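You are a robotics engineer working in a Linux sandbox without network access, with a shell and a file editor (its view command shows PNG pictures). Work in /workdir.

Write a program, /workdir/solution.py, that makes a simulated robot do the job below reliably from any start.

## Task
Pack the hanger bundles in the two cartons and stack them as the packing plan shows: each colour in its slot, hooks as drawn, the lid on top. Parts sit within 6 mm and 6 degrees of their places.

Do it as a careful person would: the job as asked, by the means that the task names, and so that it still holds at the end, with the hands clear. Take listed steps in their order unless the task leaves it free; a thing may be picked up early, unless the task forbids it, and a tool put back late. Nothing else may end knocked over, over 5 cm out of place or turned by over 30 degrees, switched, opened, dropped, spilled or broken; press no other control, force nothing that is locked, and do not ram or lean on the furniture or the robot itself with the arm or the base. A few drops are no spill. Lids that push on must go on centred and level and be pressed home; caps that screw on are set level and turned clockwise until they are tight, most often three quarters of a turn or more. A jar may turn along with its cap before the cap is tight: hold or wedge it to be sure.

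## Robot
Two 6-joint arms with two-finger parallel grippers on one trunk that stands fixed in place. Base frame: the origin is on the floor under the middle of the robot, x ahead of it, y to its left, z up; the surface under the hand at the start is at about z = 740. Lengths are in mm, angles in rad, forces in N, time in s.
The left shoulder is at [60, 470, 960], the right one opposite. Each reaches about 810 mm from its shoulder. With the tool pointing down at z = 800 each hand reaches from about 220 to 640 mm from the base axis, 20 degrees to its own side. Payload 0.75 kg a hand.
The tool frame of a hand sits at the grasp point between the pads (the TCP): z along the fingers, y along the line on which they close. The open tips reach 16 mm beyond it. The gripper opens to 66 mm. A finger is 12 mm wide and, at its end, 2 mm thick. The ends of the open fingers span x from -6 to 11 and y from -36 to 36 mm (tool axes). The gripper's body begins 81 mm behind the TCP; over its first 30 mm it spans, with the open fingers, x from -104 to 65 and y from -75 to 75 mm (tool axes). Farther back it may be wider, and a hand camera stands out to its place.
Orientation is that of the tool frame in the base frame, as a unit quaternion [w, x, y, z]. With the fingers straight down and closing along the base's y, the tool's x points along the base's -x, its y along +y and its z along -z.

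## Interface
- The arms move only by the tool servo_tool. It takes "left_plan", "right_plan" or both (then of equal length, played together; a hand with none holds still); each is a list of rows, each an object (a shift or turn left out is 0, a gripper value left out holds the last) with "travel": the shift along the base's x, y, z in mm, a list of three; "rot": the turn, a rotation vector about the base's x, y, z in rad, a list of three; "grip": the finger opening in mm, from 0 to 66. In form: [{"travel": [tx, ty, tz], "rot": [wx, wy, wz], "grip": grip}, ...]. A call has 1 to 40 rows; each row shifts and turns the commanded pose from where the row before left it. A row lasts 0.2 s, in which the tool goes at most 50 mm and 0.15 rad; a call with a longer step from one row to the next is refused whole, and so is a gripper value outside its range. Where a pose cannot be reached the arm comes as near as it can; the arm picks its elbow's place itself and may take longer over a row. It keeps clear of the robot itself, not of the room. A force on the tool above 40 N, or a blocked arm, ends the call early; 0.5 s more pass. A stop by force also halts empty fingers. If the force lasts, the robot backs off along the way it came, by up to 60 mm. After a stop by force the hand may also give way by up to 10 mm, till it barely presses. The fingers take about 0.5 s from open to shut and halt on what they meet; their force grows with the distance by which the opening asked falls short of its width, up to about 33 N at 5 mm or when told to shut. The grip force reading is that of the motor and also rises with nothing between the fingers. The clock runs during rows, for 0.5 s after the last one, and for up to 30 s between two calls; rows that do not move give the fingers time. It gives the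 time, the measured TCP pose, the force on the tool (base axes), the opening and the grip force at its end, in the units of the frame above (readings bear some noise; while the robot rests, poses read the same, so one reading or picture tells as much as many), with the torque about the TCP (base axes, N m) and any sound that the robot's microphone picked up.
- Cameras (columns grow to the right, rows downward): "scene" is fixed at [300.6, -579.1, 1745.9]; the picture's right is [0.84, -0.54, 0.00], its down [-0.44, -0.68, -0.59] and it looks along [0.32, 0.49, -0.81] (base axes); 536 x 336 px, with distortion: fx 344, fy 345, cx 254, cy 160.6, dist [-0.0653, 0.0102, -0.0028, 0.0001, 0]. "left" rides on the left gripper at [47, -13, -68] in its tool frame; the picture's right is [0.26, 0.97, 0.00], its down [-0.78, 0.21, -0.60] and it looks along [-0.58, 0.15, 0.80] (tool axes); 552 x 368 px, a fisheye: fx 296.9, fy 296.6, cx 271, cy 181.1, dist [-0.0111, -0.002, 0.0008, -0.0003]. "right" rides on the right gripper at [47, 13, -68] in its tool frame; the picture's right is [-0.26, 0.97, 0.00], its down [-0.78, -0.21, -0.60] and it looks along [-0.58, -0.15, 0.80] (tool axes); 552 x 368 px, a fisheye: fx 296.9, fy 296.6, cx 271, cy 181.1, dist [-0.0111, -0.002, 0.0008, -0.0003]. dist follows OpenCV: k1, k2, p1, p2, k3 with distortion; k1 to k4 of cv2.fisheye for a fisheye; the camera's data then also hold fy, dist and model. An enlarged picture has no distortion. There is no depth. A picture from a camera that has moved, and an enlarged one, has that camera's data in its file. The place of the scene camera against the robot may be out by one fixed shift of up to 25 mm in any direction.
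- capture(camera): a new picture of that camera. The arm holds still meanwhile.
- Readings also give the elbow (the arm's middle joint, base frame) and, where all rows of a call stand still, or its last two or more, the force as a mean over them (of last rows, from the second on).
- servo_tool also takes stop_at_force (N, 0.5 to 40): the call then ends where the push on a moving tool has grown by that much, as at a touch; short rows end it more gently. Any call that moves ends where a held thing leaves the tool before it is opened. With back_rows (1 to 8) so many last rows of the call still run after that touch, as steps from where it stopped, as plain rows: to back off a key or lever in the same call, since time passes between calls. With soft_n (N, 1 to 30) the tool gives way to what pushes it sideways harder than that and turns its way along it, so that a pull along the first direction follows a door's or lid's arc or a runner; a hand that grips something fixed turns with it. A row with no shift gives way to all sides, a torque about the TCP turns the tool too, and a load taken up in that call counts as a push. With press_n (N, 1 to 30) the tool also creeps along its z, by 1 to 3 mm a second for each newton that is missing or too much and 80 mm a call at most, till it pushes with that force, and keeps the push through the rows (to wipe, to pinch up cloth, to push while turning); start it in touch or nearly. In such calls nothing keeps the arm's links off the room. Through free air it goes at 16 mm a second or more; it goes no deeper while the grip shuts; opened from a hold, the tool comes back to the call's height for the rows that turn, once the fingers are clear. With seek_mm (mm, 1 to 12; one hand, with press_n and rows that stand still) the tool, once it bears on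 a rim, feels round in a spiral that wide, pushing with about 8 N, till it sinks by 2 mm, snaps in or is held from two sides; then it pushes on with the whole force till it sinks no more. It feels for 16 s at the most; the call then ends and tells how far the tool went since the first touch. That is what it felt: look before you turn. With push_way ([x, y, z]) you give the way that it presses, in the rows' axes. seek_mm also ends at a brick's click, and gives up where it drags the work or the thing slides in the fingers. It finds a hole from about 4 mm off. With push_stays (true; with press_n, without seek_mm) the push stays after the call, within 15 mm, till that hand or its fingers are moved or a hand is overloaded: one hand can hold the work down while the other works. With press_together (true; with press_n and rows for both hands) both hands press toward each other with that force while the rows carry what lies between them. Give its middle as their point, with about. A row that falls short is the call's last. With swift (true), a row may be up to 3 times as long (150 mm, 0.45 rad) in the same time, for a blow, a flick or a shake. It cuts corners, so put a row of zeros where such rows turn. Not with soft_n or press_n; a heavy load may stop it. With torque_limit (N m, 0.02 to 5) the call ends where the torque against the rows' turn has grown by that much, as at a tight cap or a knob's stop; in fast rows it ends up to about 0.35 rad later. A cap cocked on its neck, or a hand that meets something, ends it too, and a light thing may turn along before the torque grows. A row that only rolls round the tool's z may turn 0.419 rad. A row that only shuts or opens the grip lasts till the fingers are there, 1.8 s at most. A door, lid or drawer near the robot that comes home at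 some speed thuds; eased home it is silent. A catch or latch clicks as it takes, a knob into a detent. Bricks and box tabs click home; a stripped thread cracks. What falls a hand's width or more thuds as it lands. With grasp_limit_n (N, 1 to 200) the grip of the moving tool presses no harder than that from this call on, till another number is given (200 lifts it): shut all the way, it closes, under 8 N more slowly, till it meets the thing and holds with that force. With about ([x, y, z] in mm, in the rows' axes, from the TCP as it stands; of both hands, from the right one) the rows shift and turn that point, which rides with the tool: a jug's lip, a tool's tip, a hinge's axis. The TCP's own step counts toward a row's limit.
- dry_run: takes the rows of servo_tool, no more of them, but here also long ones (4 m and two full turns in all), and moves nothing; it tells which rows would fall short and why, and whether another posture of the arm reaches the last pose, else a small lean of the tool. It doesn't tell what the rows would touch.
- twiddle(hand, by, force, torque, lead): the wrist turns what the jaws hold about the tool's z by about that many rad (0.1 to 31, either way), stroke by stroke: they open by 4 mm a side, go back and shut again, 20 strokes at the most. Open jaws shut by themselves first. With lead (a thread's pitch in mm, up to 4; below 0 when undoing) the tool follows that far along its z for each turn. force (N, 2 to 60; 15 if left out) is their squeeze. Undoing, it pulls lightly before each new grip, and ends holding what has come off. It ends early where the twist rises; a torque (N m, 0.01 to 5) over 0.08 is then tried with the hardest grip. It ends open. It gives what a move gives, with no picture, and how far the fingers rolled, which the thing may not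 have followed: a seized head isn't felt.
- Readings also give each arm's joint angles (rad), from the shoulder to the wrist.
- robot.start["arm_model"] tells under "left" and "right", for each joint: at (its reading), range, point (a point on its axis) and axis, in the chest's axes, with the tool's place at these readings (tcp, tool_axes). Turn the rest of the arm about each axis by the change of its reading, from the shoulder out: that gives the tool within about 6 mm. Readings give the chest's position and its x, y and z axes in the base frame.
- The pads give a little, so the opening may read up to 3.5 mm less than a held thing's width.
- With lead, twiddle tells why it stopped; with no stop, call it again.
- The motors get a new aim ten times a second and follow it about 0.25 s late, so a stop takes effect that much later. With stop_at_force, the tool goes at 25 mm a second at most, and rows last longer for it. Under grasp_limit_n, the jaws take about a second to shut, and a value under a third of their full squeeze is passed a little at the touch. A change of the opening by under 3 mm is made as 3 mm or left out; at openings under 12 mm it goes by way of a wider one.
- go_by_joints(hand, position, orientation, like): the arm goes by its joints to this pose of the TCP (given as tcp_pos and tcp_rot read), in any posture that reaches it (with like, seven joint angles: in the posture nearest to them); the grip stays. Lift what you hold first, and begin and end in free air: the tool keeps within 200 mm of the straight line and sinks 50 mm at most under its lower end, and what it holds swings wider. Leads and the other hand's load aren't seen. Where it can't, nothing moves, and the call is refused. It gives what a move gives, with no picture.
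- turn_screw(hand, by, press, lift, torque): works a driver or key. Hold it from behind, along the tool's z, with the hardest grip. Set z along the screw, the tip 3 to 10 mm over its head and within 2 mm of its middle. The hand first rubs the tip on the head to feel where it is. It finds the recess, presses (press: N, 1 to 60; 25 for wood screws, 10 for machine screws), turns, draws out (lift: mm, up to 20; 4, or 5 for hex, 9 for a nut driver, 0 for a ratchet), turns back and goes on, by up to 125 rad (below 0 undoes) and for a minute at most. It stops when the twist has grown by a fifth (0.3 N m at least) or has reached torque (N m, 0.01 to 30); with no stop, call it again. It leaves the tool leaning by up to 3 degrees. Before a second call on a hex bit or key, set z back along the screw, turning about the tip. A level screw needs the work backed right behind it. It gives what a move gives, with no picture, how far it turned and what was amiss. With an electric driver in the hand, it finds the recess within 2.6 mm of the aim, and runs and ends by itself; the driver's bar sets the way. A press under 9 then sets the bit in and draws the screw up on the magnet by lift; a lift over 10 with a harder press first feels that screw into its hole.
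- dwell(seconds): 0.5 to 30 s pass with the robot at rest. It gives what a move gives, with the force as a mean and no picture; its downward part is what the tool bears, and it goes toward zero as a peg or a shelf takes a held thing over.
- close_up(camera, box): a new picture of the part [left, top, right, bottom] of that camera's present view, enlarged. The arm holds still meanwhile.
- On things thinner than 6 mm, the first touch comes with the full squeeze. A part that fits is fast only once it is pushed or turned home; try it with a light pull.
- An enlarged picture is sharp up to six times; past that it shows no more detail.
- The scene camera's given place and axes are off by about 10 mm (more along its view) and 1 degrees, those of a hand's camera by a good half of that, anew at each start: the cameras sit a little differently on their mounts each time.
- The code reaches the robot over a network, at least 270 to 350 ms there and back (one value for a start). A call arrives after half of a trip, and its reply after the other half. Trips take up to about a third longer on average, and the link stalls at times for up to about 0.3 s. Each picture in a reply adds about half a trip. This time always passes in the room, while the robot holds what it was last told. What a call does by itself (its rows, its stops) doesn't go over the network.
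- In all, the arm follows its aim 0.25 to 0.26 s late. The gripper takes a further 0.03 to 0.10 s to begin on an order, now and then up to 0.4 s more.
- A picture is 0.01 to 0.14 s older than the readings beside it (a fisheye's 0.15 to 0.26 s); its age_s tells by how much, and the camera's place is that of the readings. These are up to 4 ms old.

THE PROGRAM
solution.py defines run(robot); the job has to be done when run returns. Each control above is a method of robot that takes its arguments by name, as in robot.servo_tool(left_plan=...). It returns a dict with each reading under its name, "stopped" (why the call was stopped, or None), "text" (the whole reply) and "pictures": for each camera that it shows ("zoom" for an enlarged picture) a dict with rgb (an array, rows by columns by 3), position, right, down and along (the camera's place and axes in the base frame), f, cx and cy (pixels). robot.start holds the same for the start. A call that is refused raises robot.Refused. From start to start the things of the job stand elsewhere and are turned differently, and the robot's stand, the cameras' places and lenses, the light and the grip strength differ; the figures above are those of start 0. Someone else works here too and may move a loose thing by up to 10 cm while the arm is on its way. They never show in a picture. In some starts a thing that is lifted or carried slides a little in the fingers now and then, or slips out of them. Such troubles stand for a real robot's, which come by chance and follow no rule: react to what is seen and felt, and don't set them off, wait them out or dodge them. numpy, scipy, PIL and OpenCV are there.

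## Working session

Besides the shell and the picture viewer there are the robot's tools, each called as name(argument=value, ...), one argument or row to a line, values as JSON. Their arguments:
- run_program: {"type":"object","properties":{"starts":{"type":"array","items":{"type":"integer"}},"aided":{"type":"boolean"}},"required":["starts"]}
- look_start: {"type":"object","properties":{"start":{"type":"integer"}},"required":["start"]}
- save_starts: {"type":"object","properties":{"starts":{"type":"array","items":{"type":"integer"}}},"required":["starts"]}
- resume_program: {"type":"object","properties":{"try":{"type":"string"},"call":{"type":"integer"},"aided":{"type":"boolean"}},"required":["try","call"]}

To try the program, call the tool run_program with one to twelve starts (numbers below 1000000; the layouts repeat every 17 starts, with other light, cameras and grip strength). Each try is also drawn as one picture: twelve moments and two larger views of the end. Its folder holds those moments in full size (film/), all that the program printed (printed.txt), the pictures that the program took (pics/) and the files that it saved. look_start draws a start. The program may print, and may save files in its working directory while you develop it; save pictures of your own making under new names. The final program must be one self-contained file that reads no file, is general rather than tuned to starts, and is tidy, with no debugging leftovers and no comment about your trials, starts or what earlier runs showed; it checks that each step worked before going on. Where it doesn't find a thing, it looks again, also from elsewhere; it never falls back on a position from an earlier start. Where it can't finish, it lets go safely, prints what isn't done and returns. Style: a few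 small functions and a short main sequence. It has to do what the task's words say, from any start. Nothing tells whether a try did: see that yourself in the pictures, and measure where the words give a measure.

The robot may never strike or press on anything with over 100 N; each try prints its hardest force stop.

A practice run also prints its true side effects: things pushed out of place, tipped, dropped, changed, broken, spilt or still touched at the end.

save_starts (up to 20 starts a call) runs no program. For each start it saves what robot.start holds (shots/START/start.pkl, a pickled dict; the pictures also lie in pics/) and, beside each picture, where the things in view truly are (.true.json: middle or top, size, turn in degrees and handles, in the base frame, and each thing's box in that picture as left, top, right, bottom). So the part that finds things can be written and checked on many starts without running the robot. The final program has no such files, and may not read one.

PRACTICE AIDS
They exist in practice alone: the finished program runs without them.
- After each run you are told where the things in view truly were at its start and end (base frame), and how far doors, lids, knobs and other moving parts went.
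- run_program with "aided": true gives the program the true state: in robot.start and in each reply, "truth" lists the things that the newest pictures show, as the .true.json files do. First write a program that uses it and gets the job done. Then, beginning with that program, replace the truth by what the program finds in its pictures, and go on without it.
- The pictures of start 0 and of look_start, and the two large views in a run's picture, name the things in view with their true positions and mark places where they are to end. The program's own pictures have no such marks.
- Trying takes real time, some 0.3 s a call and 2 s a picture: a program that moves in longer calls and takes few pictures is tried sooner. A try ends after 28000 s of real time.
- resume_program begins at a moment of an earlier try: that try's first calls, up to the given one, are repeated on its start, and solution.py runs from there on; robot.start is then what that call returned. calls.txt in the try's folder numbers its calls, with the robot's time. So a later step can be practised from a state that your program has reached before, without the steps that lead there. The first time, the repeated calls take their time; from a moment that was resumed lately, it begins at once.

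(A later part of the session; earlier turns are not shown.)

```bash
cd /workdir && cat src/00*.py src/10_geometry.py src/20_arm.py src/30_shapes.py
```

```text
"""Pack the hanger bundles into two cartons, stack the cartons and put the lid on."""
from collections import Counter, defaultdict
from itertools import islice

import cv2
import numpy as np
from scipy.sparse.csgraph import dijkstra
from scipy.spatial.transform import Rotation

# ------------------------------------------------------------------ geometry

X, Y, Z, RX, RY, RZ = range(6)
DEG = np.pi / 180
RANDOM = np.random.default_rng(0)


class Trouble(Exception):
    """A step that could not be done."""


def move(axis, value):
    """Shift along or turn about one axis, as 4x4 matrices."""
    value = np.asarray(value, float)
    T = np.zeros(value.shape + (4, 4)) + np.eye(4)
    if axis < RX:
        T[..., axis, 3] = value
    else:
        i, j = (axis + 1) % 3, (axis + 2) % 3
        T[..., i, i] = T[..., j, j] = np.cos(value)
        T[..., j, i], T[..., i, j] = np.sin(value), -np.sin(value)
    return T


def pose(x=0, y=0, z=0, yaw=0):
    return move(X, x) @ move(Y, y) @ move(Z, z) @ move(RZ, yaw)


def frame(position, axes):
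    T = np.eye(4)
    T[:3, :3], T[:3, 3] = Rotation.from_matrix(axes).as_matrix(), position
    return T


def inv(T):
    return np.linalg.inv(T)


def exp(twist):
    """Pose of a shift and a rotation vector."""
    twist = np.asarray(twist, float)
    T = np.zeros(twist.shape[:-1] + (4, 4)) + np.eye(4)
    T[..., :3, :3] = Rotation.from_rotvec(twist[..., 3:]).as_matrix()
    T[..., :3, 3] = twist[..., :3]
    return T


def log(T):
    return np.concatenate([T[..., :3, 3], Rotation.from_matrix(T[..., :3, :3]).as_rotvec()], -1)


def adjoint(T):
    """Carries twists from a frame into its parent."""
    A = np.zeros(T.shape[:-2] + (6, 6))
    A[..., :3, :3] = A[..., 3:, 3:] = T[..., :3, :3]
    A[..., :3, 3:] = np.cross(T[..., :3, 3:], T[..., :3, :3], axis=-2)
    return A


def carried(T, cov):
    """The covariance of a twist, carried from a frame into its parent."""
    return adjoint(T) @ cov @ adjoint(T).T


def apply(T, points):
    return np.asarray(points) @ np.swapaxes(T[..., :3, :3], -1, -2) + T[..., None, :3, 3]


def norm(v):
    return np.linalg.norm(v, axis=-1)


def wrap(angle):
    return (angle + np.pi) % (2 * np.pi) - np.pi


def yaw_of(T):
    return np.arctan2(T[..., 1, 0], T[..., 0, 0])


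def spread(x, y, z, rx, ry, rz):
    """Covariance of a twist from standard deviations in mm and degrees."""
    return np.diag(np.array([x, y, z, rx * DEG, ry * DEG, rz * DEG]) ** 2)


def between(A, B, step=12):
    """Poses on the straight way from A to B."""
    shift, turn = B[:3, 3] - A[:3, 3], log(inv(A) @ B)[3:]
    share = np.linspace(0, 1, 2 + int(max(norm(shift), 250 * norm(turn)) / step))[:, None]
    T = A @ exp(np.c_[0 * share * shift, share * turn])
    T[:, :3, 3] += share * shift
    return T


def raised(T, height):
    return move(Z, height) @ T


def box(x, y, z):
    """The matrix that maps the cube from -1 to 1 on the box with these ranges."""
    T = np.diag([*abs(np.diff([x, y, z])[:, 0]) / 2, 1])
    T[:3, 3] = np.mean([x, y, z], 1)
    return T


def half_sizes(boxes):
    return np.linalg.norm(boxes[..., :3, :3], axis=-2)


def grown(boxes, margin):
    return boxes * np.append(1 + margin / half_sizes(boxes), 1)


def surface(boxes, step):
    """A grid of points on the faces of boxes."""
    points = []
    for T in boxes:
        grid = np.stack(np.meshgrid(*[np.linspace(-1, 1, 2 + int(2 * h / step)) for h in half_sizes(T)]), -1)
        points.append(apply(T, grid[abs(grid).max(-1) == 1]))
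    return np.vstack(points)


def gaps(points, boxes):
    """How far points lie outside the nearest of the boxes."""
    flat = np.vstack([points.reshape(-1, 3).T, np.ones(points.size // 3)]).astype(np.float32)
    halves = half_sizes(boxes)[..., None].astype(np.float32)
    least = np.full(flat.shape[1], np.inf, np.float32)
    for rows, half in zip(inv(boxes)[:, :3].astype(np.float32) * halves, halves):
        least = np.minimum(least, (abs(rows @ flat) - half).max(0))
    return least.reshape(points.shape[:-1])


# ---------------------------------------------------------------------- arms

LINK_AXES = (X, Y, Z, RX, RY, RZ, RY, X, Z, RY, Z, RZ, RY, RZ, Z)
LINK_DOUBT = np.array([6, 6, 6, *np.full(2, .4 * DEG), *np.full(2, .6 * DEG), .5, .7, .6 * DEG, .7,
                       *np.full(3, 2.5 * DEG), .3])
JOINTS = [5, 6, 9, 11, 12, 13]
LOWEST = np.array([-170, -95, 32, -170, 17, -170]) * DEG
HIGHEST = np.array([170, 66, 160, 170, 120, 170]) * DEG
MASSES = ((1, 6, (40, 0, 204), .79), (2, 9, (0, 0, 105), .32), (3, 9, (0, 0, 252), .41),
          (4, 12, (0, 0, 47), .115), (5, 14, (-12, 0, -107), .85))  # joint, link, place, kg
SOFTNESS = np.array([0, .2, .09, .5, .4, .5]) * DEG / 1000  # rad per N mm
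UPPER_ARM = [box((-35, 75), (-45, 45), (-30, 330))]
FOREARM = [box((-28, 28), (-40, 40), (-30, 320))]
HAND = [box((-30, 30), (-35, 35), (-215, -111)), box((-25, 25), (-75, 75), (-111, -81)),
        box((25, 65), (-25, 25), (-111, -81)), box((38, 58), (-25, 25), (-81, -66)),
        box((-104, -25), (-25, 25), (-135, -83))]
FINGERS = [box((-6, 11), (-22, 22), (-5, 16)), box((-15, 17), (-33, 33), (-30, -5)),
           box((-23, 25), (-44, 44), (-81, -30))]


class Arm:
    """One arm: its calibrated kinematics and moves that make up for sag and friction."""
    jitter = spread(.4, .4, .4, .07, .07, .07)  # of its camera from one move to the next

    def __init__(self, robot, name):
        self.robot, self.name = robot, name
        self.side = 1 if name == 'left' else -1
        self.links = np.array([60, 470 * self.side, 960, 0, 0, 0, 0, 59.55, 300, 0, 300, 0, 0, 0, 199.75])
        self.error = np.zeros(21)  # of the 15 links and of the camera's mount
        self.doubt = np.diag(np.r_[LINK_DOUBT, 6, 5, 6, np.full(3, .4 * DEG)] ** -2.)
        self.read(robot.start)
        self.aim = self.q - self.sag(self.q)
        self.stated_mount = inv(self.tool()) @ stated_pose(robot.start['pictures'][name])

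    def frames(self, q, true=True):
        values = np.zeros(np.shape(q)[:-1] + (15,)) + self.links + self.error[:15] * true
        values[..., JOINTS] += q
        frames = [np.eye(4)]
        for k, axis in enumerate(LINK_AXES):
            frames.append(frames[-1] @ move(axis, values[..., k]))
        return np.stack(frames[1:], -3)

    def tool(self, q=None, true=True):
        return self.frames(self.q if q is None else q, true)[..., -1, :, :]

    def pose(self):
        return self.tool()

    def boxes(self):
        frames = self.frames(self.q)
        return np.vstack([frames[6] @ UPPER_ARM, frames[9] @ FOREARM, frames[14] @ (HAND + FINGERS)])

    def mount(self):
        return self.stated_mount @ exp(self.error[15:])

    def camera(self, q):
        """The camera's pose, and the twists by which each error moves it."""
        frames = self.frames(q)
        camera = frames[..., -1, :, :] @ self.mount()
        twists = np.swapaxes(adjoint(frames), -1, -2)[..., range(15), LINK_AXES, :]
        return camera, np.concatenate([np.swapaxes(twists, -1, -2), adjoint(camera)], -1)

    def solve(self, T, true=True):
        """Joint angles for tool poses."""
        v = self.links + self.error[:15] * true
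        T = inv(pose(*v[:3]) @ move(RX, v[3]) @ move(RY, v[4])) @ T
        wrist = T[..., :3, 3] - v[14] * T[..., :3, 2]
        upper, crank, fore = np.hypot(v[7], v[8]), np.arctan2(v[7], v[8]), v[10]
        bend = np.arccos(np.clip((norm(wrist) ** 2 - upper ** 2 - fore ** 2) / (2 * upper * fore), -1, 1))
        waist = np.arctan2(wrist[..., 1], wrist[..., 0])
        shoulder = (np.arctan2(norm(wrist[..., :2]), wrist[..., 2]) - crank
                    - np.arctan2(fore * np.sin(bend), upper + fore * np.cos(bend)))
        M = move(RY, -shoulder - bend - crank) @ move(RZ, -waist) @ T
        q = np.stack([waist, shoulder, bend + crank, np.arctan2(M[..., 1, 2], M[..., 0, 2]),
                      np.arccos(np.clip(M[..., 2, 2], -1, 1)), np.arctan2(M[..., 2, 1], -M[..., 2, 0])], -1)
        return wrap(q - v[JOINTS])

    def sag(self, q):
        """How far the arm's weight turns each joint."""
        frames, torque = self.frames(q, False), np.zeros(np.shape(q))
        for last, link, place, mass in MASSES:
            centre = apply(frames[..., link, :, :], [place])[..., 0, :]
            for j, k in enumerate(JOINTS[:last + 1]):
                moment = np.cross(centre - frames[..., k, :3, 3], [0, 0, -9.81 * mass])
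                torque[..., j] += (moment * frames[..., k, :3, LINK_AXES[k] - RX]).sum(-1)
        return torque * SOFTNESS

    def read(self, reply):
        turn = Rotation.from_quat(np.roll(reply[self.name + '_tcp_rot'], -1)).as_matrix()
        self.q = self.solve(frame(reply[self.name + '_tcp_pos'], turn), False)
        self.width = reply[self.name + '_width']

    def play(self, rows, **options):
        for i in range(0, len(rows), 40):
            reply = self.robot.servo_tool(**{self.name + '_plan': rows[i:i + 40]}, **options)
            self.read(reply)
            if reply['stopped']:
                self.aim = self.q - self.sag(self.q)
                return reply['stopped']

    def follow(self, path, speed=42, grip=None, rest=0):
        """Go through joint waypoints at about that many mm a row."""
        path = self.paced(np.vstack([self.q, path]), speed)
        sag = self.sag(path)
        friction = np.array([.14, .3, .42, .12, .21, .18]) * DEG + np.outer(.58 * abs(sag[:, 1]), np.eye(6)[1])
        lead, aims = self.aim - path[0] + sag[0], [self.aim]
        for i in range(1, len(path)):
            lead = np.clip(lead + 6 * (path[i] - path[i - 1]), -friction[i], friction[i])
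            aims.append(path[i] - sag[i] + lead)
        tools = self.tool(np.array(aims), False)
        rows = []
        for A, B in zip(tools, tools[1:]):
            travel, turn = B[:3, 3] - A[:3, 3], log(B @ inv(A))[3:]
            parts = int(max(norm(travel) / 49.5, norm(turn) / .148)) + 1
            rows += [{'travel': (travel / parts).tolist(), 'rot': (turn / parts).tolist()}] * parts
        if grip is not None:
            rows[0] = dict(rows[0], grip=float(grip))
        stopped = self.play(rows + [{}] * rest)
        if stopped:
            raise Trouble(f'the {self.name} arm was stopped: {stopped}')
        self.aim = aims[-1] + .7 * (self.q - path[-1])

    def paced(self, path, speed):
        """One waypoint a row, slower at the start, at corners and at the end."""
        parts = 2 + int(abs(np.diff(path, axis=0)).max() / .03)
        fine = np.vstack([np.linspace(a, b, parts) for a, b in zip(path, path[1:])])
        tools = self.tool(fine)
        steps = log(inv(tools[:-1]) @ tools[1:])
        cost = np.maximum(np.maximum(norm(steps[:, :3]), 310 * norm(steps[:, 3:])),
                          220 * abs(np.diff(fine, axis=0)).max(1))
        ways = np.diff(path, axis=0) / (norm(np.diff(path, axis=0))[:, None] + 1e-9)
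        cost[parts - 1::parts] += speed * np.minimum(norm(np.diff(ways, axis=0)), 1)
        way = np.r_[0, np.cumsum(cost + 1e-9)]
        count = int(way[-1] / speed + 1.8) + (way[-1] > 2 * speed)
        pace = np.minimum(np.minimum(np.arange(count), np.arange(count)[::-1]) + .7, 2)
        marks = np.r_[0, np.cumsum(pace)] * way[-1] / pace.sum()
        return np.array([np.interp(marks, way, joint) for joint in fine.T]).T

    def go(self, *tools, speed=25, **options):
        """Go straight from one tool pose to the next."""
        path = self.solve(np.vstack([between(A, B)[1:] for A, B in zip((self.tool(), *tools), tools)]))
        if not within_reach(path, 6 * DEG).all():
            raise Trouble(f'the {self.name} arm cannot reach')
        self.follow(path, speed, **options)

    def settle(self, T, slack=(1, 1, 1.5), point=np.eye(4)):
        """Correct until a frame on the tool is within that many mm, along its axes, of its place."""
        for _ in range(5):
            if (abs(log(inv(T @ point) @ self.tool() @ point)[:3]) < slack).all():
                return
            self.go(T)

    def grip(self, width, **options):
        self.play([{'grip': float(width)}], **options)


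def within_reach(q, spare=0):
    return ((q > LOWEST - spare) & (q < HIGHEST + spare / 2)).all(-1)


def strain(q):
    """Grows towards the joints' limits."""
    room = np.minimum(q - LOWEST, HIGHEST - q) / (np.array([20, 15, 22, 25, 20, 25]) * DEG)
    return np.where(within_reach(q), 2 * (np.clip(1 - room, 0, 1) ** 2).sum(-1), np.inf)


def stated_pose(picture):
    return frame(picture['position'], np.array([picture['right'], picture['down'], picture['along']]).T)


# -------------------------------------------------------------------- shapes

TABLE = 740
ORANGE, WARM, LIGHT, BLUE, PINK, GOLD, WHITE, OWN = range(8)  # picture channels
COLOURS = {'blue': BLUE, 'pink': PINK, 'gold': GOLD, 'white': WHITE}
TINTS = {'blue': (.43, .06, -.2), 'pink': (-.24, .33, -.05), 'gold': (-.41, -.16, .34), 'white': (-.07, -.05, .06),
         'yellow': (-.68, -.31, .65), 'green': (.06, -.72, .32)}  # in the channels BLUE, PINK and GOLD
CARTON_HIGH, NESTED, LID_SEAT = 152, 144, 130  # heights over a carton's foot
FLOOR, TOOTH_TIPS, SLOT_PITCH = 13, 66, 24.4
RACK_FLOOR, RACK_TIPS, RACK_PITCH = 4, 52, 29
RACK_SLOTS = pose(0, np.arange(-3, 4) * RACK_PITCH, RACK_FLOOR)
CARD_LEAN = move(RX, -30 * DEG)
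FINGER = np.array([  # z, least x, most x, inner y, outer y of a shut finger
    (16, -1.5, 8.35, 0, 2), (-20, -14.4, 15.7, 3.6, 17.6), (-34, -21, 23, 3.6, 24),
    (-50, -23, 25, 3.6, 29), (-81, -22, 22, 3.6, 29)])


def edge(a, b, inward, channel, bloom=.35, step=6, trim=3, radius=0):
    """Points on a straight edge: place, direction, the side that is higher in a channel, bloom in px, radius."""
    a, b = np.array(a, float), np.array(b, float)
    along = (b - a) / norm(b - a)
    points = np.linspace(a + trim * along, b - trim * along, max(2, int(norm(b - a) / step)))
    return np.c_[points, np.tile([*along, *inward, channel, bloom, radius], (len(points), 1))]


def outline(half, wide, z, inward, channel, *style):
    """The four edges of a level rectangle; inward gives (towards the middle, up)."""
    edges = []
    for s in (-1, 1):
        edges.append(edge((-half, s * wide, z), (half, s * wide, z), (0, -s * inward[0], inward[1]), channel, *style))
        edges.append(edge((s * half, -wide, z), (s * half, wide, z), (-s * inward[0], 0, inward[1]), channel, *style))
    return edges


def pointing(x, y, z, heading, tilt=0, roll=0):
    """A tool pose that points down, tilted towards a heading; angles in degrees."""
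    return pose(x, y, z, heading * DEG) @ move(RY, -tilt * DEG) @ move(RX, roll * DEG) @ np.diag([-1, 1, -1, 1])


def pinch(x, y, z, heading, tilt, depth, roll=0):
    """The tool pose at which the fingertips are that deep beyond a point."""
    return pointing(x, y, z, heading, tilt, roll) @ pose(-3.4, 0, depth - 16)


class Shape:
    """Edges to look for in pictures, boxes that hide them, and a hull to keep clear of."""

    def __init__(self, edges, boxes=(), hull=(), colours=-1, trust=.65):
        self.trust = trust  # the share of the edges that a view must show
        self.edges, self.boxes, self.hull = np.vstack(edges), np.reshape(boxes, (-1, 4, 4)), np.reshape(hull, (-1, 4, 4))
        self.colours = np.broadcast_to(colours, len(self.boxes))

    def placed(self, T, colour=LIGHT):
        """The shape in a parent frame, with its own colour known."""
        edges = self.edges.copy()
        edges[:, :9] = (edges[:, :9].reshape(-1, 3) @ T[:3, :3].T).reshape(-1, 9)
        edges[:, :3] += T[:3, 3]
        edges[edges[:, 9] == OWN, 9] = colour
        return Shape([edges], T @ self.boxes, T @ self.hull, np.where(self.colours == OWN, colour, -1))

    def held_by(self, grasps, thick, opening, back):
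        """Add (tool pose, effort) pairs, the width when held, the opening and the run-up."""
        self.grasps, self.effort = (np.array(column) for column in zip(*grasps))
        self.squared = self.grasps
        self.thick, self.opening, self.back = thick, opening, move(Z, -back)
        self.points = surface(self.hull, 26)
        return self


def joined(shapes):
    return Shape([s.edges for s in shapes], np.vstack([s.boxes for s in shapes]), (), np.hstack([s.colours for s in shapes]))


def carton_shape():
    a, b, h, wall = 137.5, 90.65, CARTON_HIGH, 2.8
    edges = outline(a, b, h, (1, 0), ORANGE, .9) + outline(a - wall, b - wall, h, (-1, 0), ORANGE, .8)
    edges += outline(a, b, 7.5, (0, 1), WARM)
    edges += [edge((s * a, t * b, 7.5), (s * a, t * b, h), (-s, -t, 0), WARM, step=10) for s in (-1, 1) for t in (-1, 1)]
    boxes = [box((-a, a), (s * b, s * (b - wall)), (7.5, h)) for s in (-1, 1)]
    boxes += [box((s * a, s * (a - wall)), (-b, b), (7.5, h)) for s in (-1, 1)]
    grasps = [(pose(yaw=side * np.pi / 2) @ pinch(along, out - 1, h, heading, tilt, 32), (tilt / 35) ** 2 + abs(along) / 35)
              for side, (half, out) in enumerate([(a, b), (b, a)] * 2) for along in (0, half - 48, 48 - half)
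              for heading in (0, 180) for tilt in (0, 18, 32, 45, 55)]
    shape = Shape(edges, boxes + [box((-a, a), (-b, b), (7.5, FLOOR))], box((-139, 139), (-92, 92), (0, h)))
    return shape.held_by(grasps, 4.3, 30, 65)


def lid_shape():
    a, b, h = 145, 98, 25.3
    boxes = [box((-a, a), (-b, b), (0, h)), box((-50, 50), (-7, 7), (h, 50))]
    rolls = (0, 10, -10, 18, -18, 25, -25)
    grasps = [(pinch(0, 0, 50, heading, tilt, 16, roll), (tilt / 40) ** 2 + (roll / 12) ** 2)
              for heading in (0, 180) for tilt in (0, 20, 35, 47) for roll in rolls]
    edges = outline(a, b, h, (1, 0), ORANGE, .1, 4)
    shape = Shape(edges, boxes, boxes).held_by(grasps, 14, 36, 50)
    shape.squared = shape.grasps[::len(rolls)].repeat(len(rolls), 0)  # the handle may square up with the pads
    return shape


def bundle_shape():
    half = [(0, 74), (12, 65.7), (119, 26.8), (124.6, 19), (123.5, 10.5), (116, 5.5), (0, 5.5)]
    hook = [(19 * np.cos(a), 105.5 + 19 * np.sin(a)) for a in np.linspace(-15, 195, 8) * DEG]
    edges, boxes = [], []
    for line in (half, np.multiply(half, (-1, 1)), [(0, 74), (0, 84.5)], hook):
        for (x0, z0), (x1, z1) in zip(line, line[1:]):
            T, length = pose(x0, 0, z0) @ move(RY, np.arctan2(z0 - z1, x1 - x0)), np.hypot(x1 - x0, z1 - z0)
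            wires = [edge((0, 6.8 * s, 1.8 * t), (length, 6.8 * s, 1.8 * t), (0, -s, -t), OWN, 0, 6, 2, 1.1)
                     for s in (-1, 1) for t in (-1, 1)]
            edges.append(Shape(wires).placed(T, OWN).edges)
            boxes.append(T @ box((-.5, length + .5), (-7.9, 7.9), (-2.9, 2.9)))
    for x, z, radius, way in ((0, 105.5, 21.7, 1), (0, 105.5, 21.7, -1), (116, 15.5, 11.8, -1), (-116, 15.5, 11.8, 1)):
        edges.append(edge((x, -8, z), (x, 8, z), (way, 0, 0), OWN, 0, 3, 1.2, radius))
    hull = [box((-130, 130), (-8.5, 8.5), (0, 66)), box((-26, 26), (-8.5, 8.5), (66, 127))]
    grasps = [(pinch(0, 0, 105, heading, tilt, 2), (tilt / 35) ** 2 + (tilt / 48) ** 8)
              for heading in (0, 180) for tilt in (0, 10, 20, 28, 35, 41, 46, 51)]
    return Shape(edges, boxes, hull, OWN, .35).held_by(grasps, 16.5, 27, 55)


def rack_shape():
    teeth = [box((x - 6, x + 6), (y - 2, y + 2), (0, RACK_TIPS)) for x in (-78, 78) for y in (np.arange(8) - 3.5) * RACK_PITCH]
    return Shape([np.zeros((0, 12))], teeth, box((-105, 105), (-112, 112), (0, RACK_TIPS)), trust=.33)


def card_shape():
    def rectangle(left, right, low, high, s):
        return [edge((x, 0, low), (x, 0, high), (t * s, 0, 0), WHITE, 0, 9) for x, t in ((left, 1), (right, -1))] + [
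            edge((left, 0, z), (right, 0, z), (0, 0, t * s), WHITE, 0, 9) for z, t in ((low, 1), (high, -1))]

    edges = rectangle(-211, 211, 0, 303, 1) + rectangle(-202, -62.5, 10, 249, -1) + rectangle(-53.5, 86, 10, 249, -1)
    edges += rectangle(103, 196, 32, 98, -1) + rectangle(103, 196, 110, 176, -1)
    sheet = Shape(edges, box((-211, 211), (0, 2), (0, 303)), box((-215, 215), (-2, 110), (0, 305)))
    return sheet.placed(CARD_LEAN)


def fingers_shape(width):
    edges = []
    for s in (-1, 1):
        (z0, lo0, hi0, in0, out0), (z1, lo1, hi1, in1, out1) = FINGER[:2] + np.array([0, 0, 0, 1, 1]) * width / 2
        edges.append(edge((hi0, s * out0, z0), (hi1, s * out1, z1), (1, s, 0), LIGHT, 0, 2))
        edges.append(edge((lo0, s * in0, z0), (lo1, s * in1, z1), (-1, -s, 0), LIGHT, 0, 2))
        edges.append(edge((lo0, s * in0, z0), (hi0, s * in0, z0), (0, -s, 1), LIGHT, 0, 1, 1.5))
    return Shape(edges)


def finger_corners(width, s):
    return np.array([[(x, s * (y + width / 2), z) for x in (lo, hi) for y in (inner, outer)]
                     for z, lo, hi, inner, outer in FINGER])


CARTON, LID, BUNDLE, RACK, CARD = carton_shape(), lid_shape(), bundle_shape(), rack_shape(), card_shape()cat: 'src/00*.py': No such file or directory
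```

```bash
cd /workdir && cat src/40_vision.py src/50_survey.py src/55_finding.py src/65_reading.py
```

```text
# -------------------------------------------------------------------- vision

class View:
    """One picture, with the eye that took it."""

    def __init__(self, picture, eye):
        self.picture, self.eye, self.q = picture, eye, eye.q
        self.rgb = cv2.GaussianBlur(picture['rgb'].astype(np.float32), (0, 0), .7)
        self.rgb /= np.percentile(self.rgb[..., 0], 90)
        r, g, b = np.moveaxis(self.rgb, 2, 0)
        self.channels = np.dstack([r - .6 * b, (r - b) / (r + b + .1), self.rgb.max(2), (b - r) / (r + b + .1),
                                   (r + b - 2 * g) / (r + g + .1), (g - b) / (g + b + .1), self.rgb.min(2)])
        self.covered = np.zeros(r.shape, np.uint8)
        self.covered[:3] = self.covered[-3:] = self.covered[:, :3] = self.covered[:, -3:] = 1

    def cover_fingers(self):
        for s in (-1, 1):
            corners = apply(inv(self.eye.mount()), finger_corners(self.eye.width, s))
            for a, b in zip(corners, corners[1:]):
                pixels = self.project(np.linspace(a, b, 4).reshape(-1, 3))
                cv2.fillConvexPoly(self.covered, cv2.convexHull(pixels.round().astype(np.int32)), 1)
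        self.covered = cv2.dilate(self.covered, np.ones((5, 5)))

    def pose(self):
        return self.eye.camera(self.q)[0]

    def project(self, points):
        """Pixels of points in the camera's frame."""
        c, k = self.picture, self.picture.get('dist')
        x, y, z = np.moveaxis(points, -1, 0)
        if c.get('model') == 'fisheye':
            r = np.hypot(x, y) + 1e-9
            t = np.arctan2(r, z)
            scale = t * np.polyval([*k[::-1], 1], np.minimum(t * t, 3)) / r
            x, y = x * scale, y * scale
        else:
            x, y = np.clip([x, y] / np.maximum(z, 1), -1.5, 1.5)
            if k is not None:
                rr = x * x + y * y
                scale = 1 + rr * (k[0] + rr * (k[1] + rr * k[4]))
                x, y = (x * scale + 2 * k[2] * x * y + k[3] * (rr + 2 * x * x),
                        y * scale + 2 * k[3] * x * y + k[2] * (rr + 2 * y * y))
        return np.stack([c['f'] * x + c['cx'], c.get('fy', c['f']) * y + c['cy']], -1)

    def at(self, image, pixels):
        """Nearest values of an image."""
        u = np.clip(pixels + .5, 0, np.array(self.covered.shape[::-1]) - 1).astype(int)
        return image[u[..., 1], u[..., 0]]

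    def covers(self, points):
        """Which points of the camera's frame are outside the picture or behind the fingers."""
        return (points[:, 2] < 10) | (self.at(self.covered, self.project(points)) > 0)

    def tints(self, points):
        """The names of the colours at points in the camera's frame."""
        values = self.at(self.channels, self.project(points))[:, None, BLUE:WHITE]
        return np.array(list(TINTS))[norm(values - list(TINTS.values())).argmin(1)]


def hits(points, boxes):
    """How far before each point of the camera's frame its line of sight enters each box; nan if it doesn't."""
    back, inner = inv(boxes).astype(np.float32), (1 - .3 / half_sizes(boxes))[..., None].astype(np.float32)
    rays = back[:, :3, :3] @ points.T.astype(np.float32) + 1e-12
    near, far = ((s * inner - back[:, :3, 3:]) / rays for s in (-1, 1))
    enter, leave = np.minimum(near, far).max(1), np.maximum(near, far).min(1)
    return np.where((enter < leave) & (leave > 0), (1 - enter) * norm(points), np.nan)


def trace(view, edges, T):
    """Pixels of edge points, their normals, and how far a twist of T moves them along these."""
    points = apply(T, edges[:, :3])
    pixels = view.project(points)
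    slope = (view.project(points[:, None] + .01 * T[:3, :3].T) - pixels[:, None]) / .01
    normals = np.einsum('ni,nij->nj', edges[:, 3:6], slope) @ [[0, 1], [-1, 0]]
    normals /= norm(normals)[:, None] + 1e-9
    push = np.einsum('nij,nj->ni', slope, normals)
    side = np.where((push * edges[:, 6:9]).sum(1) < 0, -1, 1)[:, None]
    normals, push = normals * side, push * side
    return pixels - normals * edges[:, 10:11], normals, np.c_[push, np.cross(edges[:, :3], push)]


def nearest_steps(view, edges, pixels, normals, reach):
    """How far along each normal the picture steps up; nan where it doesn't."""
    s = np.arange(-reach - 1, reach + 1.1, .5)
    line = (pixels[:, None] + s[:, None] * normals[:, None]).astype(np.float32)
    each = np.arange(len(edges))
    values = cv2.remap(view.channels, line, None, cv2.INTER_LINEAR)[each, :, edges[:, 9].astype(int)]
    rise = values[:, 2:] - values[:, :-2]
    a, b, c = rise[:, :-2], rise[:, 1:-1], rise[:, 2:]
    worth = ((b >= a) & (b > c) & (b > .02)) * np.minimum(b, .12) * np.exp(-(s[2:-2] / reach) ** 2)
    best = each, worth.argmax(1)
    found = s[2:-2][best[1]] + .25 * (a - c)[best] / ((a - 2 * b + c)[best] - 1e-9)
    return np.where(worth[best] > 0, found, np.nan)


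class Fit:
    """A shape laid on the edges of a view: its pose in the camera's frame and how well it is known."""

    def __init__(self, view, shape, guess, cov, screens=()):
        self.view, self.shape, self.guess, self.screens = view, shape, guess, np.reshape(screens, (-1, 4, 4))
        self.pose, self.prior, self.count, self.share = guess, np.linalg.inv(cov), 0, 0
        self.look()
        if len(self.edges) < 16:
            return
        moves = trace(view, self.edges, guess)[2]
        doubt = np.sqrt(np.percentile(np.einsum('ni,ij,nj->n', moves, cov, moves), 75))
        starts = self.likely_twists(cov, doubt) if doubt > 2.5 else [np.zeros(6)]
        tries = [self.refine(twist, (7, 5, 3)) for twist in starts]
        twist = max(tries, key=lambda t: t[1] - t[0] @ self.prior @ t[0] / 2)[0]
        self.pose = guess @ exp(twist)
        self.look()
        if len(self.edges) >= 16:
            twist, self.count, self.weight, self.pull = self.refine(twist, (3, 2, 2))
            self.pose, self.share = guess @ exp(twist), self.count / len(self.edges)
            self.surprise = twist @ self.prior @ twist

    def look(self):
        """Keep the edge points that can be seen."""
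        edges = self.shape.edges.copy()
        sides = np.cross(edges[:, :3] - inv(self.pose)[:3, 3], edges[:, 3:6])
        sides *= (np.sign((sides * edges[:, 6:9]).sum(1)) / norm(sides))[:, None]
        edges[:, :3] -= sides * edges[:, 11:]
        self.edges = edges[self.shows(edges[:, :3] - 1.3 * sides * (edges[:, 11:] > 0), edges[:, 9])]

    def shows(self, points, colours=OWN):
        """Which points are in plain view, with nothing of that colour behind them."""
        points = apply(self.pose, points)
        seen = ~self.view.covers(points)
        before = hits(points[seen], np.vstack([self.pose @ self.shape.boxes, self.screens]))
        alike = (self.shape.colours[:, None] == np.broadcast_to(colours, len(seen))[seen])
        seen[seen] = ~(before > 2).any(0) & ~(alike & (before[:len(alike)] < np.inf)).any(0)
        return seen

    def likely_twists(self, cov, doubt):
        view, edges = self.view, self.edges[::1 + len(self.edges) // 90]
        normals, each = trace(view, edges, self.guess)[1], np.arange(len(edges))
        soft = cv2.GaussianBlur(view.channels, (0, 0), np.clip(doubt / 8, 1, 2.5))
        rises = np.stack([cv2.Sobel(soft, -1, 1, 0), cv2.Sobel(soft, -1, 0, 1)], -1) / 8
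        twists, kept = np.zeros((1, 6)), []
        for scale, count in ((1.3, 1500), (.3, 800), (.12, 500)):
            twists = twists[np.arange(count) % len(twists)] + RANDOM.multivariate_normal(np.zeros(6), cov * scale ** 2, count)
            pixels = view.project(apply(self.guess @ exp(twists), edges[:, :3]))
            rise = (view.at(rises, pixels)[:, each, edges[:, 9].astype(int)] * normals).sum(-1)
            order = np.argsort(-np.clip(rise, -.01, .025).sum(1))[:40]
            twists, pixels = twists[order], pixels[order]
        for i in range(len(twists)):
            if all(abs(((pixels[i] - pixels[j]) * normals).sum(1)).mean() > 2.5 for j in kept):
                kept.append(i)
        return twists[kept[:4]]

    def refine(self, twist, reaches):
        for reach in reaches:
            pixels, normals, moves = trace(self.view, self.edges, self.guess @ exp(twist))
            gaps = np.nan_to_num(nearest_steps(self.view, self.edges, pixels, normals, reach), nan=99)
            for _ in range(3):
                weights = (1 + (gaps / (.35 * reach)) ** 2) ** -2 / (.6 * reach) ** 2
                weight = moves.T @ (moves * weights[:, None])
                change = np.linalg.solve(weight + self.prior, moves.T @ (weights * gaps) - self.prior @ twist)
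                twist, gaps = twist + change, gaps - moves @ change
        return twist, (abs(gaps) < .9).sum(), weight, self.prior @ twist


# ------------------------------------------------- calibration and placement

class SceneCamera:
    name, q, jitter = 'scene', np.zeros(6), spread(.4, .4, 2.5, .01, .01, .03)

    def __init__(self, picture):
        self.stated, self.error = stated_pose(picture), np.zeros(6)
        self.doubt = np.linalg.inv(spread(18, 18, 22, 1.2, 1.2, 1.2))

    def camera(self, q):
        T = np.broadcast_to(self.stated @ exp(self.error), np.shape(q)[:-1] + (4, 4))
        return T, adjoint(T)


class Place:
    """Where a thing stands between two disturbances."""

    def __init__(self, T, cov):
        self.first, self.doubt, self.error = T, np.linalg.inv(cov), np.zeros(6)

    def pose(self):
        return self.first @ exp(self.error)


class Survey:
    """Finds the errors of arms and cameras and the places of things from all sightings together."""

    def __init__(self, eyes):
        self.sightings = {eye: [] for eye in eyes}
        self.solve()

    def expect(self, view, place):
        """Pose of a place in a view's frame, and its covariance."""
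        camera, twists = view.eye.camera(view.q)
        T = place.pose()
        moves, span = -adjoint(inv(T)) @ twists, self.spans[view.eye]
        if place in self.spans:
            moves, span = np.c_[moves, np.eye(6)], np.r_[span, self.spans[place]]
        cov = moves @ self.cov[np.ix_(span, span)] @ moves.T
        cov += carried(inv(T) @ camera, view.eye.jitter) + (0 if place in self.spans else inv(place.doubt))
        return inv(camera) @ T, cov

    def add(self, fit, place):
        """Note a sighting of a place, or (with None) of the eye's own fingers."""
        jitter = carried(inv(fit.pose), fit.view.eye.jitter) * (.2 if place is None else 1)
        scale = min(1, 150 / fit.count)
        blur = scale * inv(np.eye(6) + scale * fit.weight @ jitter)
        self.sightings[fit.view.eye].append((fit.view.q, place, inv(fit.pose), blur @ fit.weight, blur @ fit.pull))
        self.solve()

    def forget(self, place):
        for sightings in self.sightings.values():
            sightings[:] = [sighting for sighting in sightings if sighting[1] is not place]

    def solve(self):
        places = (sighting[1] for sightings in self.sightings.values() for sighting in sightings if sighting[1])
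        unknowns = list(dict.fromkeys([*self.sightings, *places]))
        ends = np.cumsum([len(unknown.error) for unknown in unknowns])
        self.spans = {unknown: np.arange(end - len(unknown.error), end) for unknown, end in zip(unknowns, ends)}
        for _ in range(2):
            H, g = np.zeros((ends[-1], ends[-1])), np.zeros(ends[-1])
            for unknown, span in self.spans.items():
                H[np.ix_(span, span)], g[span] = unknown.doubt, unknown.doubt @ unknown.error
            for eye in self.sightings:
                if self.sightings[eye]:
                    self.gather(eye, H, g)
            self.cov = inv(H)
            for unknown, span in self.spans.items():
                unknown.error = unknown.error - self.cov[span] @ g

    def gather(self, eye, H, g):
        q, places, back, weights, pulls = zip(*self.sightings[eye])
        cameras, twists = eye.camera(np.array(q))
        T = np.array([place.pose() if place else camera @ inv(eye.mount()) for place, camera in zip(places, cameras)])
        misses, slopes = log(np.array(back) @ inv(cameras) @ T), -adjoint(inv(T)) @ twists
        for place, miss, moves, weight, pull in zip(places, misses, slopes, weights, pulls):
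            if place:
                moves, span = np.c_[moves, np.eye(6)], np.r_[self.spans[eye], self.spans[place]]
            else:
                moves, span = moves[:, 15:], self.spans[eye][15:]
            trust = 1 / (1 + miss @ weight @ miss / 30)
            H[np.ix_(span, span)] += trust * moves.T @ weight @ moves
            g[span] += trust * moves.T @ (weight @ miss - pull)


def sight_fingers(survey, view):
    """Find where the camera sits on its hand."""
    arm, span = view.eye, survey.spans[view.eye][15:]
    cov = carried(arm.mount(), survey.cov[np.ix_(span, span)] + .2 * arm.jitter)
    fit = Fit(view, fingers_shape(arm.width), inv(arm.mount()), cov)
    if fit.share > .6:
        survey.add(fit, None)


# ------------------------------------------------------------------- finding

CELL, BORDER = 5, 56
GROUND = np.moveaxis(np.mgrid[-30:1330:CELL, -930:930:CELL], 0, -1)
YAWS = np.arange(36) * np.pi / 36
CREST = np.array([(s * x, 0, z) for s in (-1, 1) for x, z in [(8, 125), (17, 118), *((x, 73 - .364 * x) for x in range(30, 125, 13))]])


class Search:
    """Tries shapes at every yaw and place on the table in one view."""

    def __init__(self, view):
        self.view, self.layers = view, {}
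        self.picture = cv2.GaussianBlur(view.channels, (0, 0), .8)
        self.picture[view.covered > 0] = np.nan

    def shifted(self, cell, channel):
        """What the view shows at that many cells from each place."""
        x, y, level = cell
        if level not in self.layers:
            points = np.dstack([GROUND, np.full(GROUND.shape[:2], TABLE + level * CELL)])
            pixels = self.view.project(apply(inv(self.view.pose()), points))
            self.layers[level] = np.moveaxis(self.view.at(self.picture, pixels), 2, 0).copy()
        return self.layers[level][channel, BORDER + x:x - BORDER, BORDER + y:y - BORDER]

    def scores(self, pairs, channels, full, yaws=YAWS):
        """How much higher the view is at the first point of each pair than at the second."""
        cells = np.round(apply(pose(yaw=yaws)[:, None], pairs) / CELL).astype(int)
        return np.array([sum(np.nan_to_num(np.clip(self.shifted(a, c) - self.shifted(b, c), -full, full), copy=False)
                             for (a, b), c in zip(turned, channels)) for turned in cells]) / (full * len(pairs))

    def places(self, shape):
        """The likeliest poses of a carton, the lid or the card."""
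        edges, yaws = shape.edges[::len(shape.edges) // 80], YAWS - np.pi * (shape is CARD)
        ways = edges[:, 6:9] / norm(edges[:, 6:9])[:, None]
        pairs = edges[:, None, :3] + [[4], [-7]] * ways[:, None]
        return peaks(self.scores(pairs, edges[:, 9].astype(int), .15, yaws), yaws, .15)

    def racks(self):
        """The likeliest poses of a row of seven bundles."""
        pairs = [(p, p + (0, aside, 0)) for p in CREST for aside in (-20, 20)]
        pairs += [((s * 118, 0, 24), (s * x, 0, 11)) for s in (-1, 1) for x in (140, 145, 150, 155)]
        pairs = np.add(pairs, (0, 0, RACK_FLOOR))
        single = np.max([self.scores(pairs, [c] * len(pairs), .25) for c in COLOURS.values()], 0)
        slots = np.round(apply(pose(yaw=YAWS), RACK_SLOTS[:, :3, 3])[..., :2] / CELL).astype(int)
        rows = [sum(np.roll(layer, -cell, (0, 1)) for cell in cells) / 7 for layer, cells in zip(single, slots)]
        return peaks(np.array(rows), YAWS, .4)


def peaks(scores, yaws, least):
    """The best poses that lie well apart."""
    for _ in range(8):
        k, i, j = np.unravel_index(scores.argmax(), scores.shape)
        if scores[k, i, j] < least:
            return
        yield pose(*GROUND[BORDER + i, BORDER + j], TABLE, yaws[k])
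        scores[np.arange(k - 3, k + 4) % len(yaws), max(i - 4, 0):i + 5, max(j - 4, 0):j + 5] = -1


# ------------------------------------------------------------------- reading

TURNS = (0, np.pi)
ARC = pose(0, 0, 84.5) @ move(RY, -35 * DEG)  # where a hook's closed side joins its neck


class Mark:
    """Points on a thing whose colours are votes on a question."""

    def __init__(self, thing, points, question=None, meanings=None, avoid=(), behind=()):
        self.thing, self.points, self.question, self.meanings = thing, points, question, meanings
        self.avoid, self.behind = np.reshape(avoid, (-1, 4, 4)), np.reshape(behind, (-1, 4, 4))

    def centre(self):
        return apply(self.thing.pose(), self.points).mean(0)

    def plain(self, camera, screens):
        """Those of the points, in a camera's frame, that nothing hides or mimics."""
        T = inv(camera) @ self.thing.pose()
        points = apply(T, self.points)
        points = points[np.isnan(hits(points, T @ self.avoid)).all(0)]
        if len(self.behind):
            points = points[(hits(points, T @ self.behind) < 0).any(0)]
        return points[~(hits(points, inv(camera) @ screens) > 2).any(0)] if len(points) else points


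def grid(xs, ys, zs):
    return np.stack(np.meshgrid(xs, ys, zs), -1).reshape(-1, 3)


def band_marks(carton, other):
    """On which side a carton has its band, and which carton has the yellow one."""
    for turn in TURNS:
        points = apply(move(RZ, turn), grid(range(-110, 111, 20), -91, (80, 95)))
        yield Mark(carton, points, carton, {'yellow': turn, 'green': turn, 'gold': np.pi - turn})
        yield Mark(carton, points, 'yellow', {'yellow': carton, 'green': other})


def plan_marks(card):
    """The band and the seven colours of each tier, and which way the hooks are drawn."""
    rows = 36 + 30.2 * np.arange(7)[::-1]
    for tier, x in enumerate((-158, -9.5)):
        strip = grid(x + np.array([-39, -36, 88, 91]), 0, (16, 20, 24, 28))
        yield Mark(card, apply(CARD_LEAN, strip), ('band', tier), {c: c for c in ('yellow', 'green')})
        for slot, z in enumerate(rows):
            drawing = grid(x + np.arange(-15, 16, 5), 0, (z + 4, z + 7))
            yield Mark(card, apply(CARD_LEAN, drawing), (tier, slot), {c: c for c in COLOURS})
        for turn in TURNS:
            hooks = grid(x + np.cos(turn) * np.array([2.8, 4]), 0, rows + 17.3)
            yield Mark(card, apply(CARD_LEAN, hooks), 'hooks', dict.fromkeys(('blue', 'pink', 'gold'), turn))


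def hook_marks(rack, bundles):
    """On which side each hook is closed: there its colour shows, on the open side what lies behind."""
    sides = [(bundle, turn, bundle.offset @ move(RZ, turn) @ ARC) for bundle in bundles for turn in TURNS]
    for bundle, turn, T in sides:
        avoid = [other @ box((0, 22), (-10, 10), (-4.5, 4.5)) for _, _, other in sides if other is not T]
        avoid += [b.offset @ grown(part, 1.2) for b in bundles if b.colour == bundle.colour for part in BUNDLE.boxes]
        behind = [b.offset @ grown(part, -1) for b in bundles if b.colour != 'white' for part in BUNDLE.boxes]
        meanings = {colour: turn if colour == bundle.colour else np.pi - turn for colour in COLOURS}
        yield Mark(rack, apply(T, grid((8, 11, 14, 17), (-6, -3, 0, 3, 6), 0)), bundle, meanings, avoid,
                   behind if bundle.colour == 'white' else ())


def leader(votes, lead=12):
    """The answer that has a clear lead, or None."""
    (first, most), (_, second) = (votes.most_common(2) + [(None, 0)] * 2)[:2]
    return first if most >= lead + 1.5 * second else None
```

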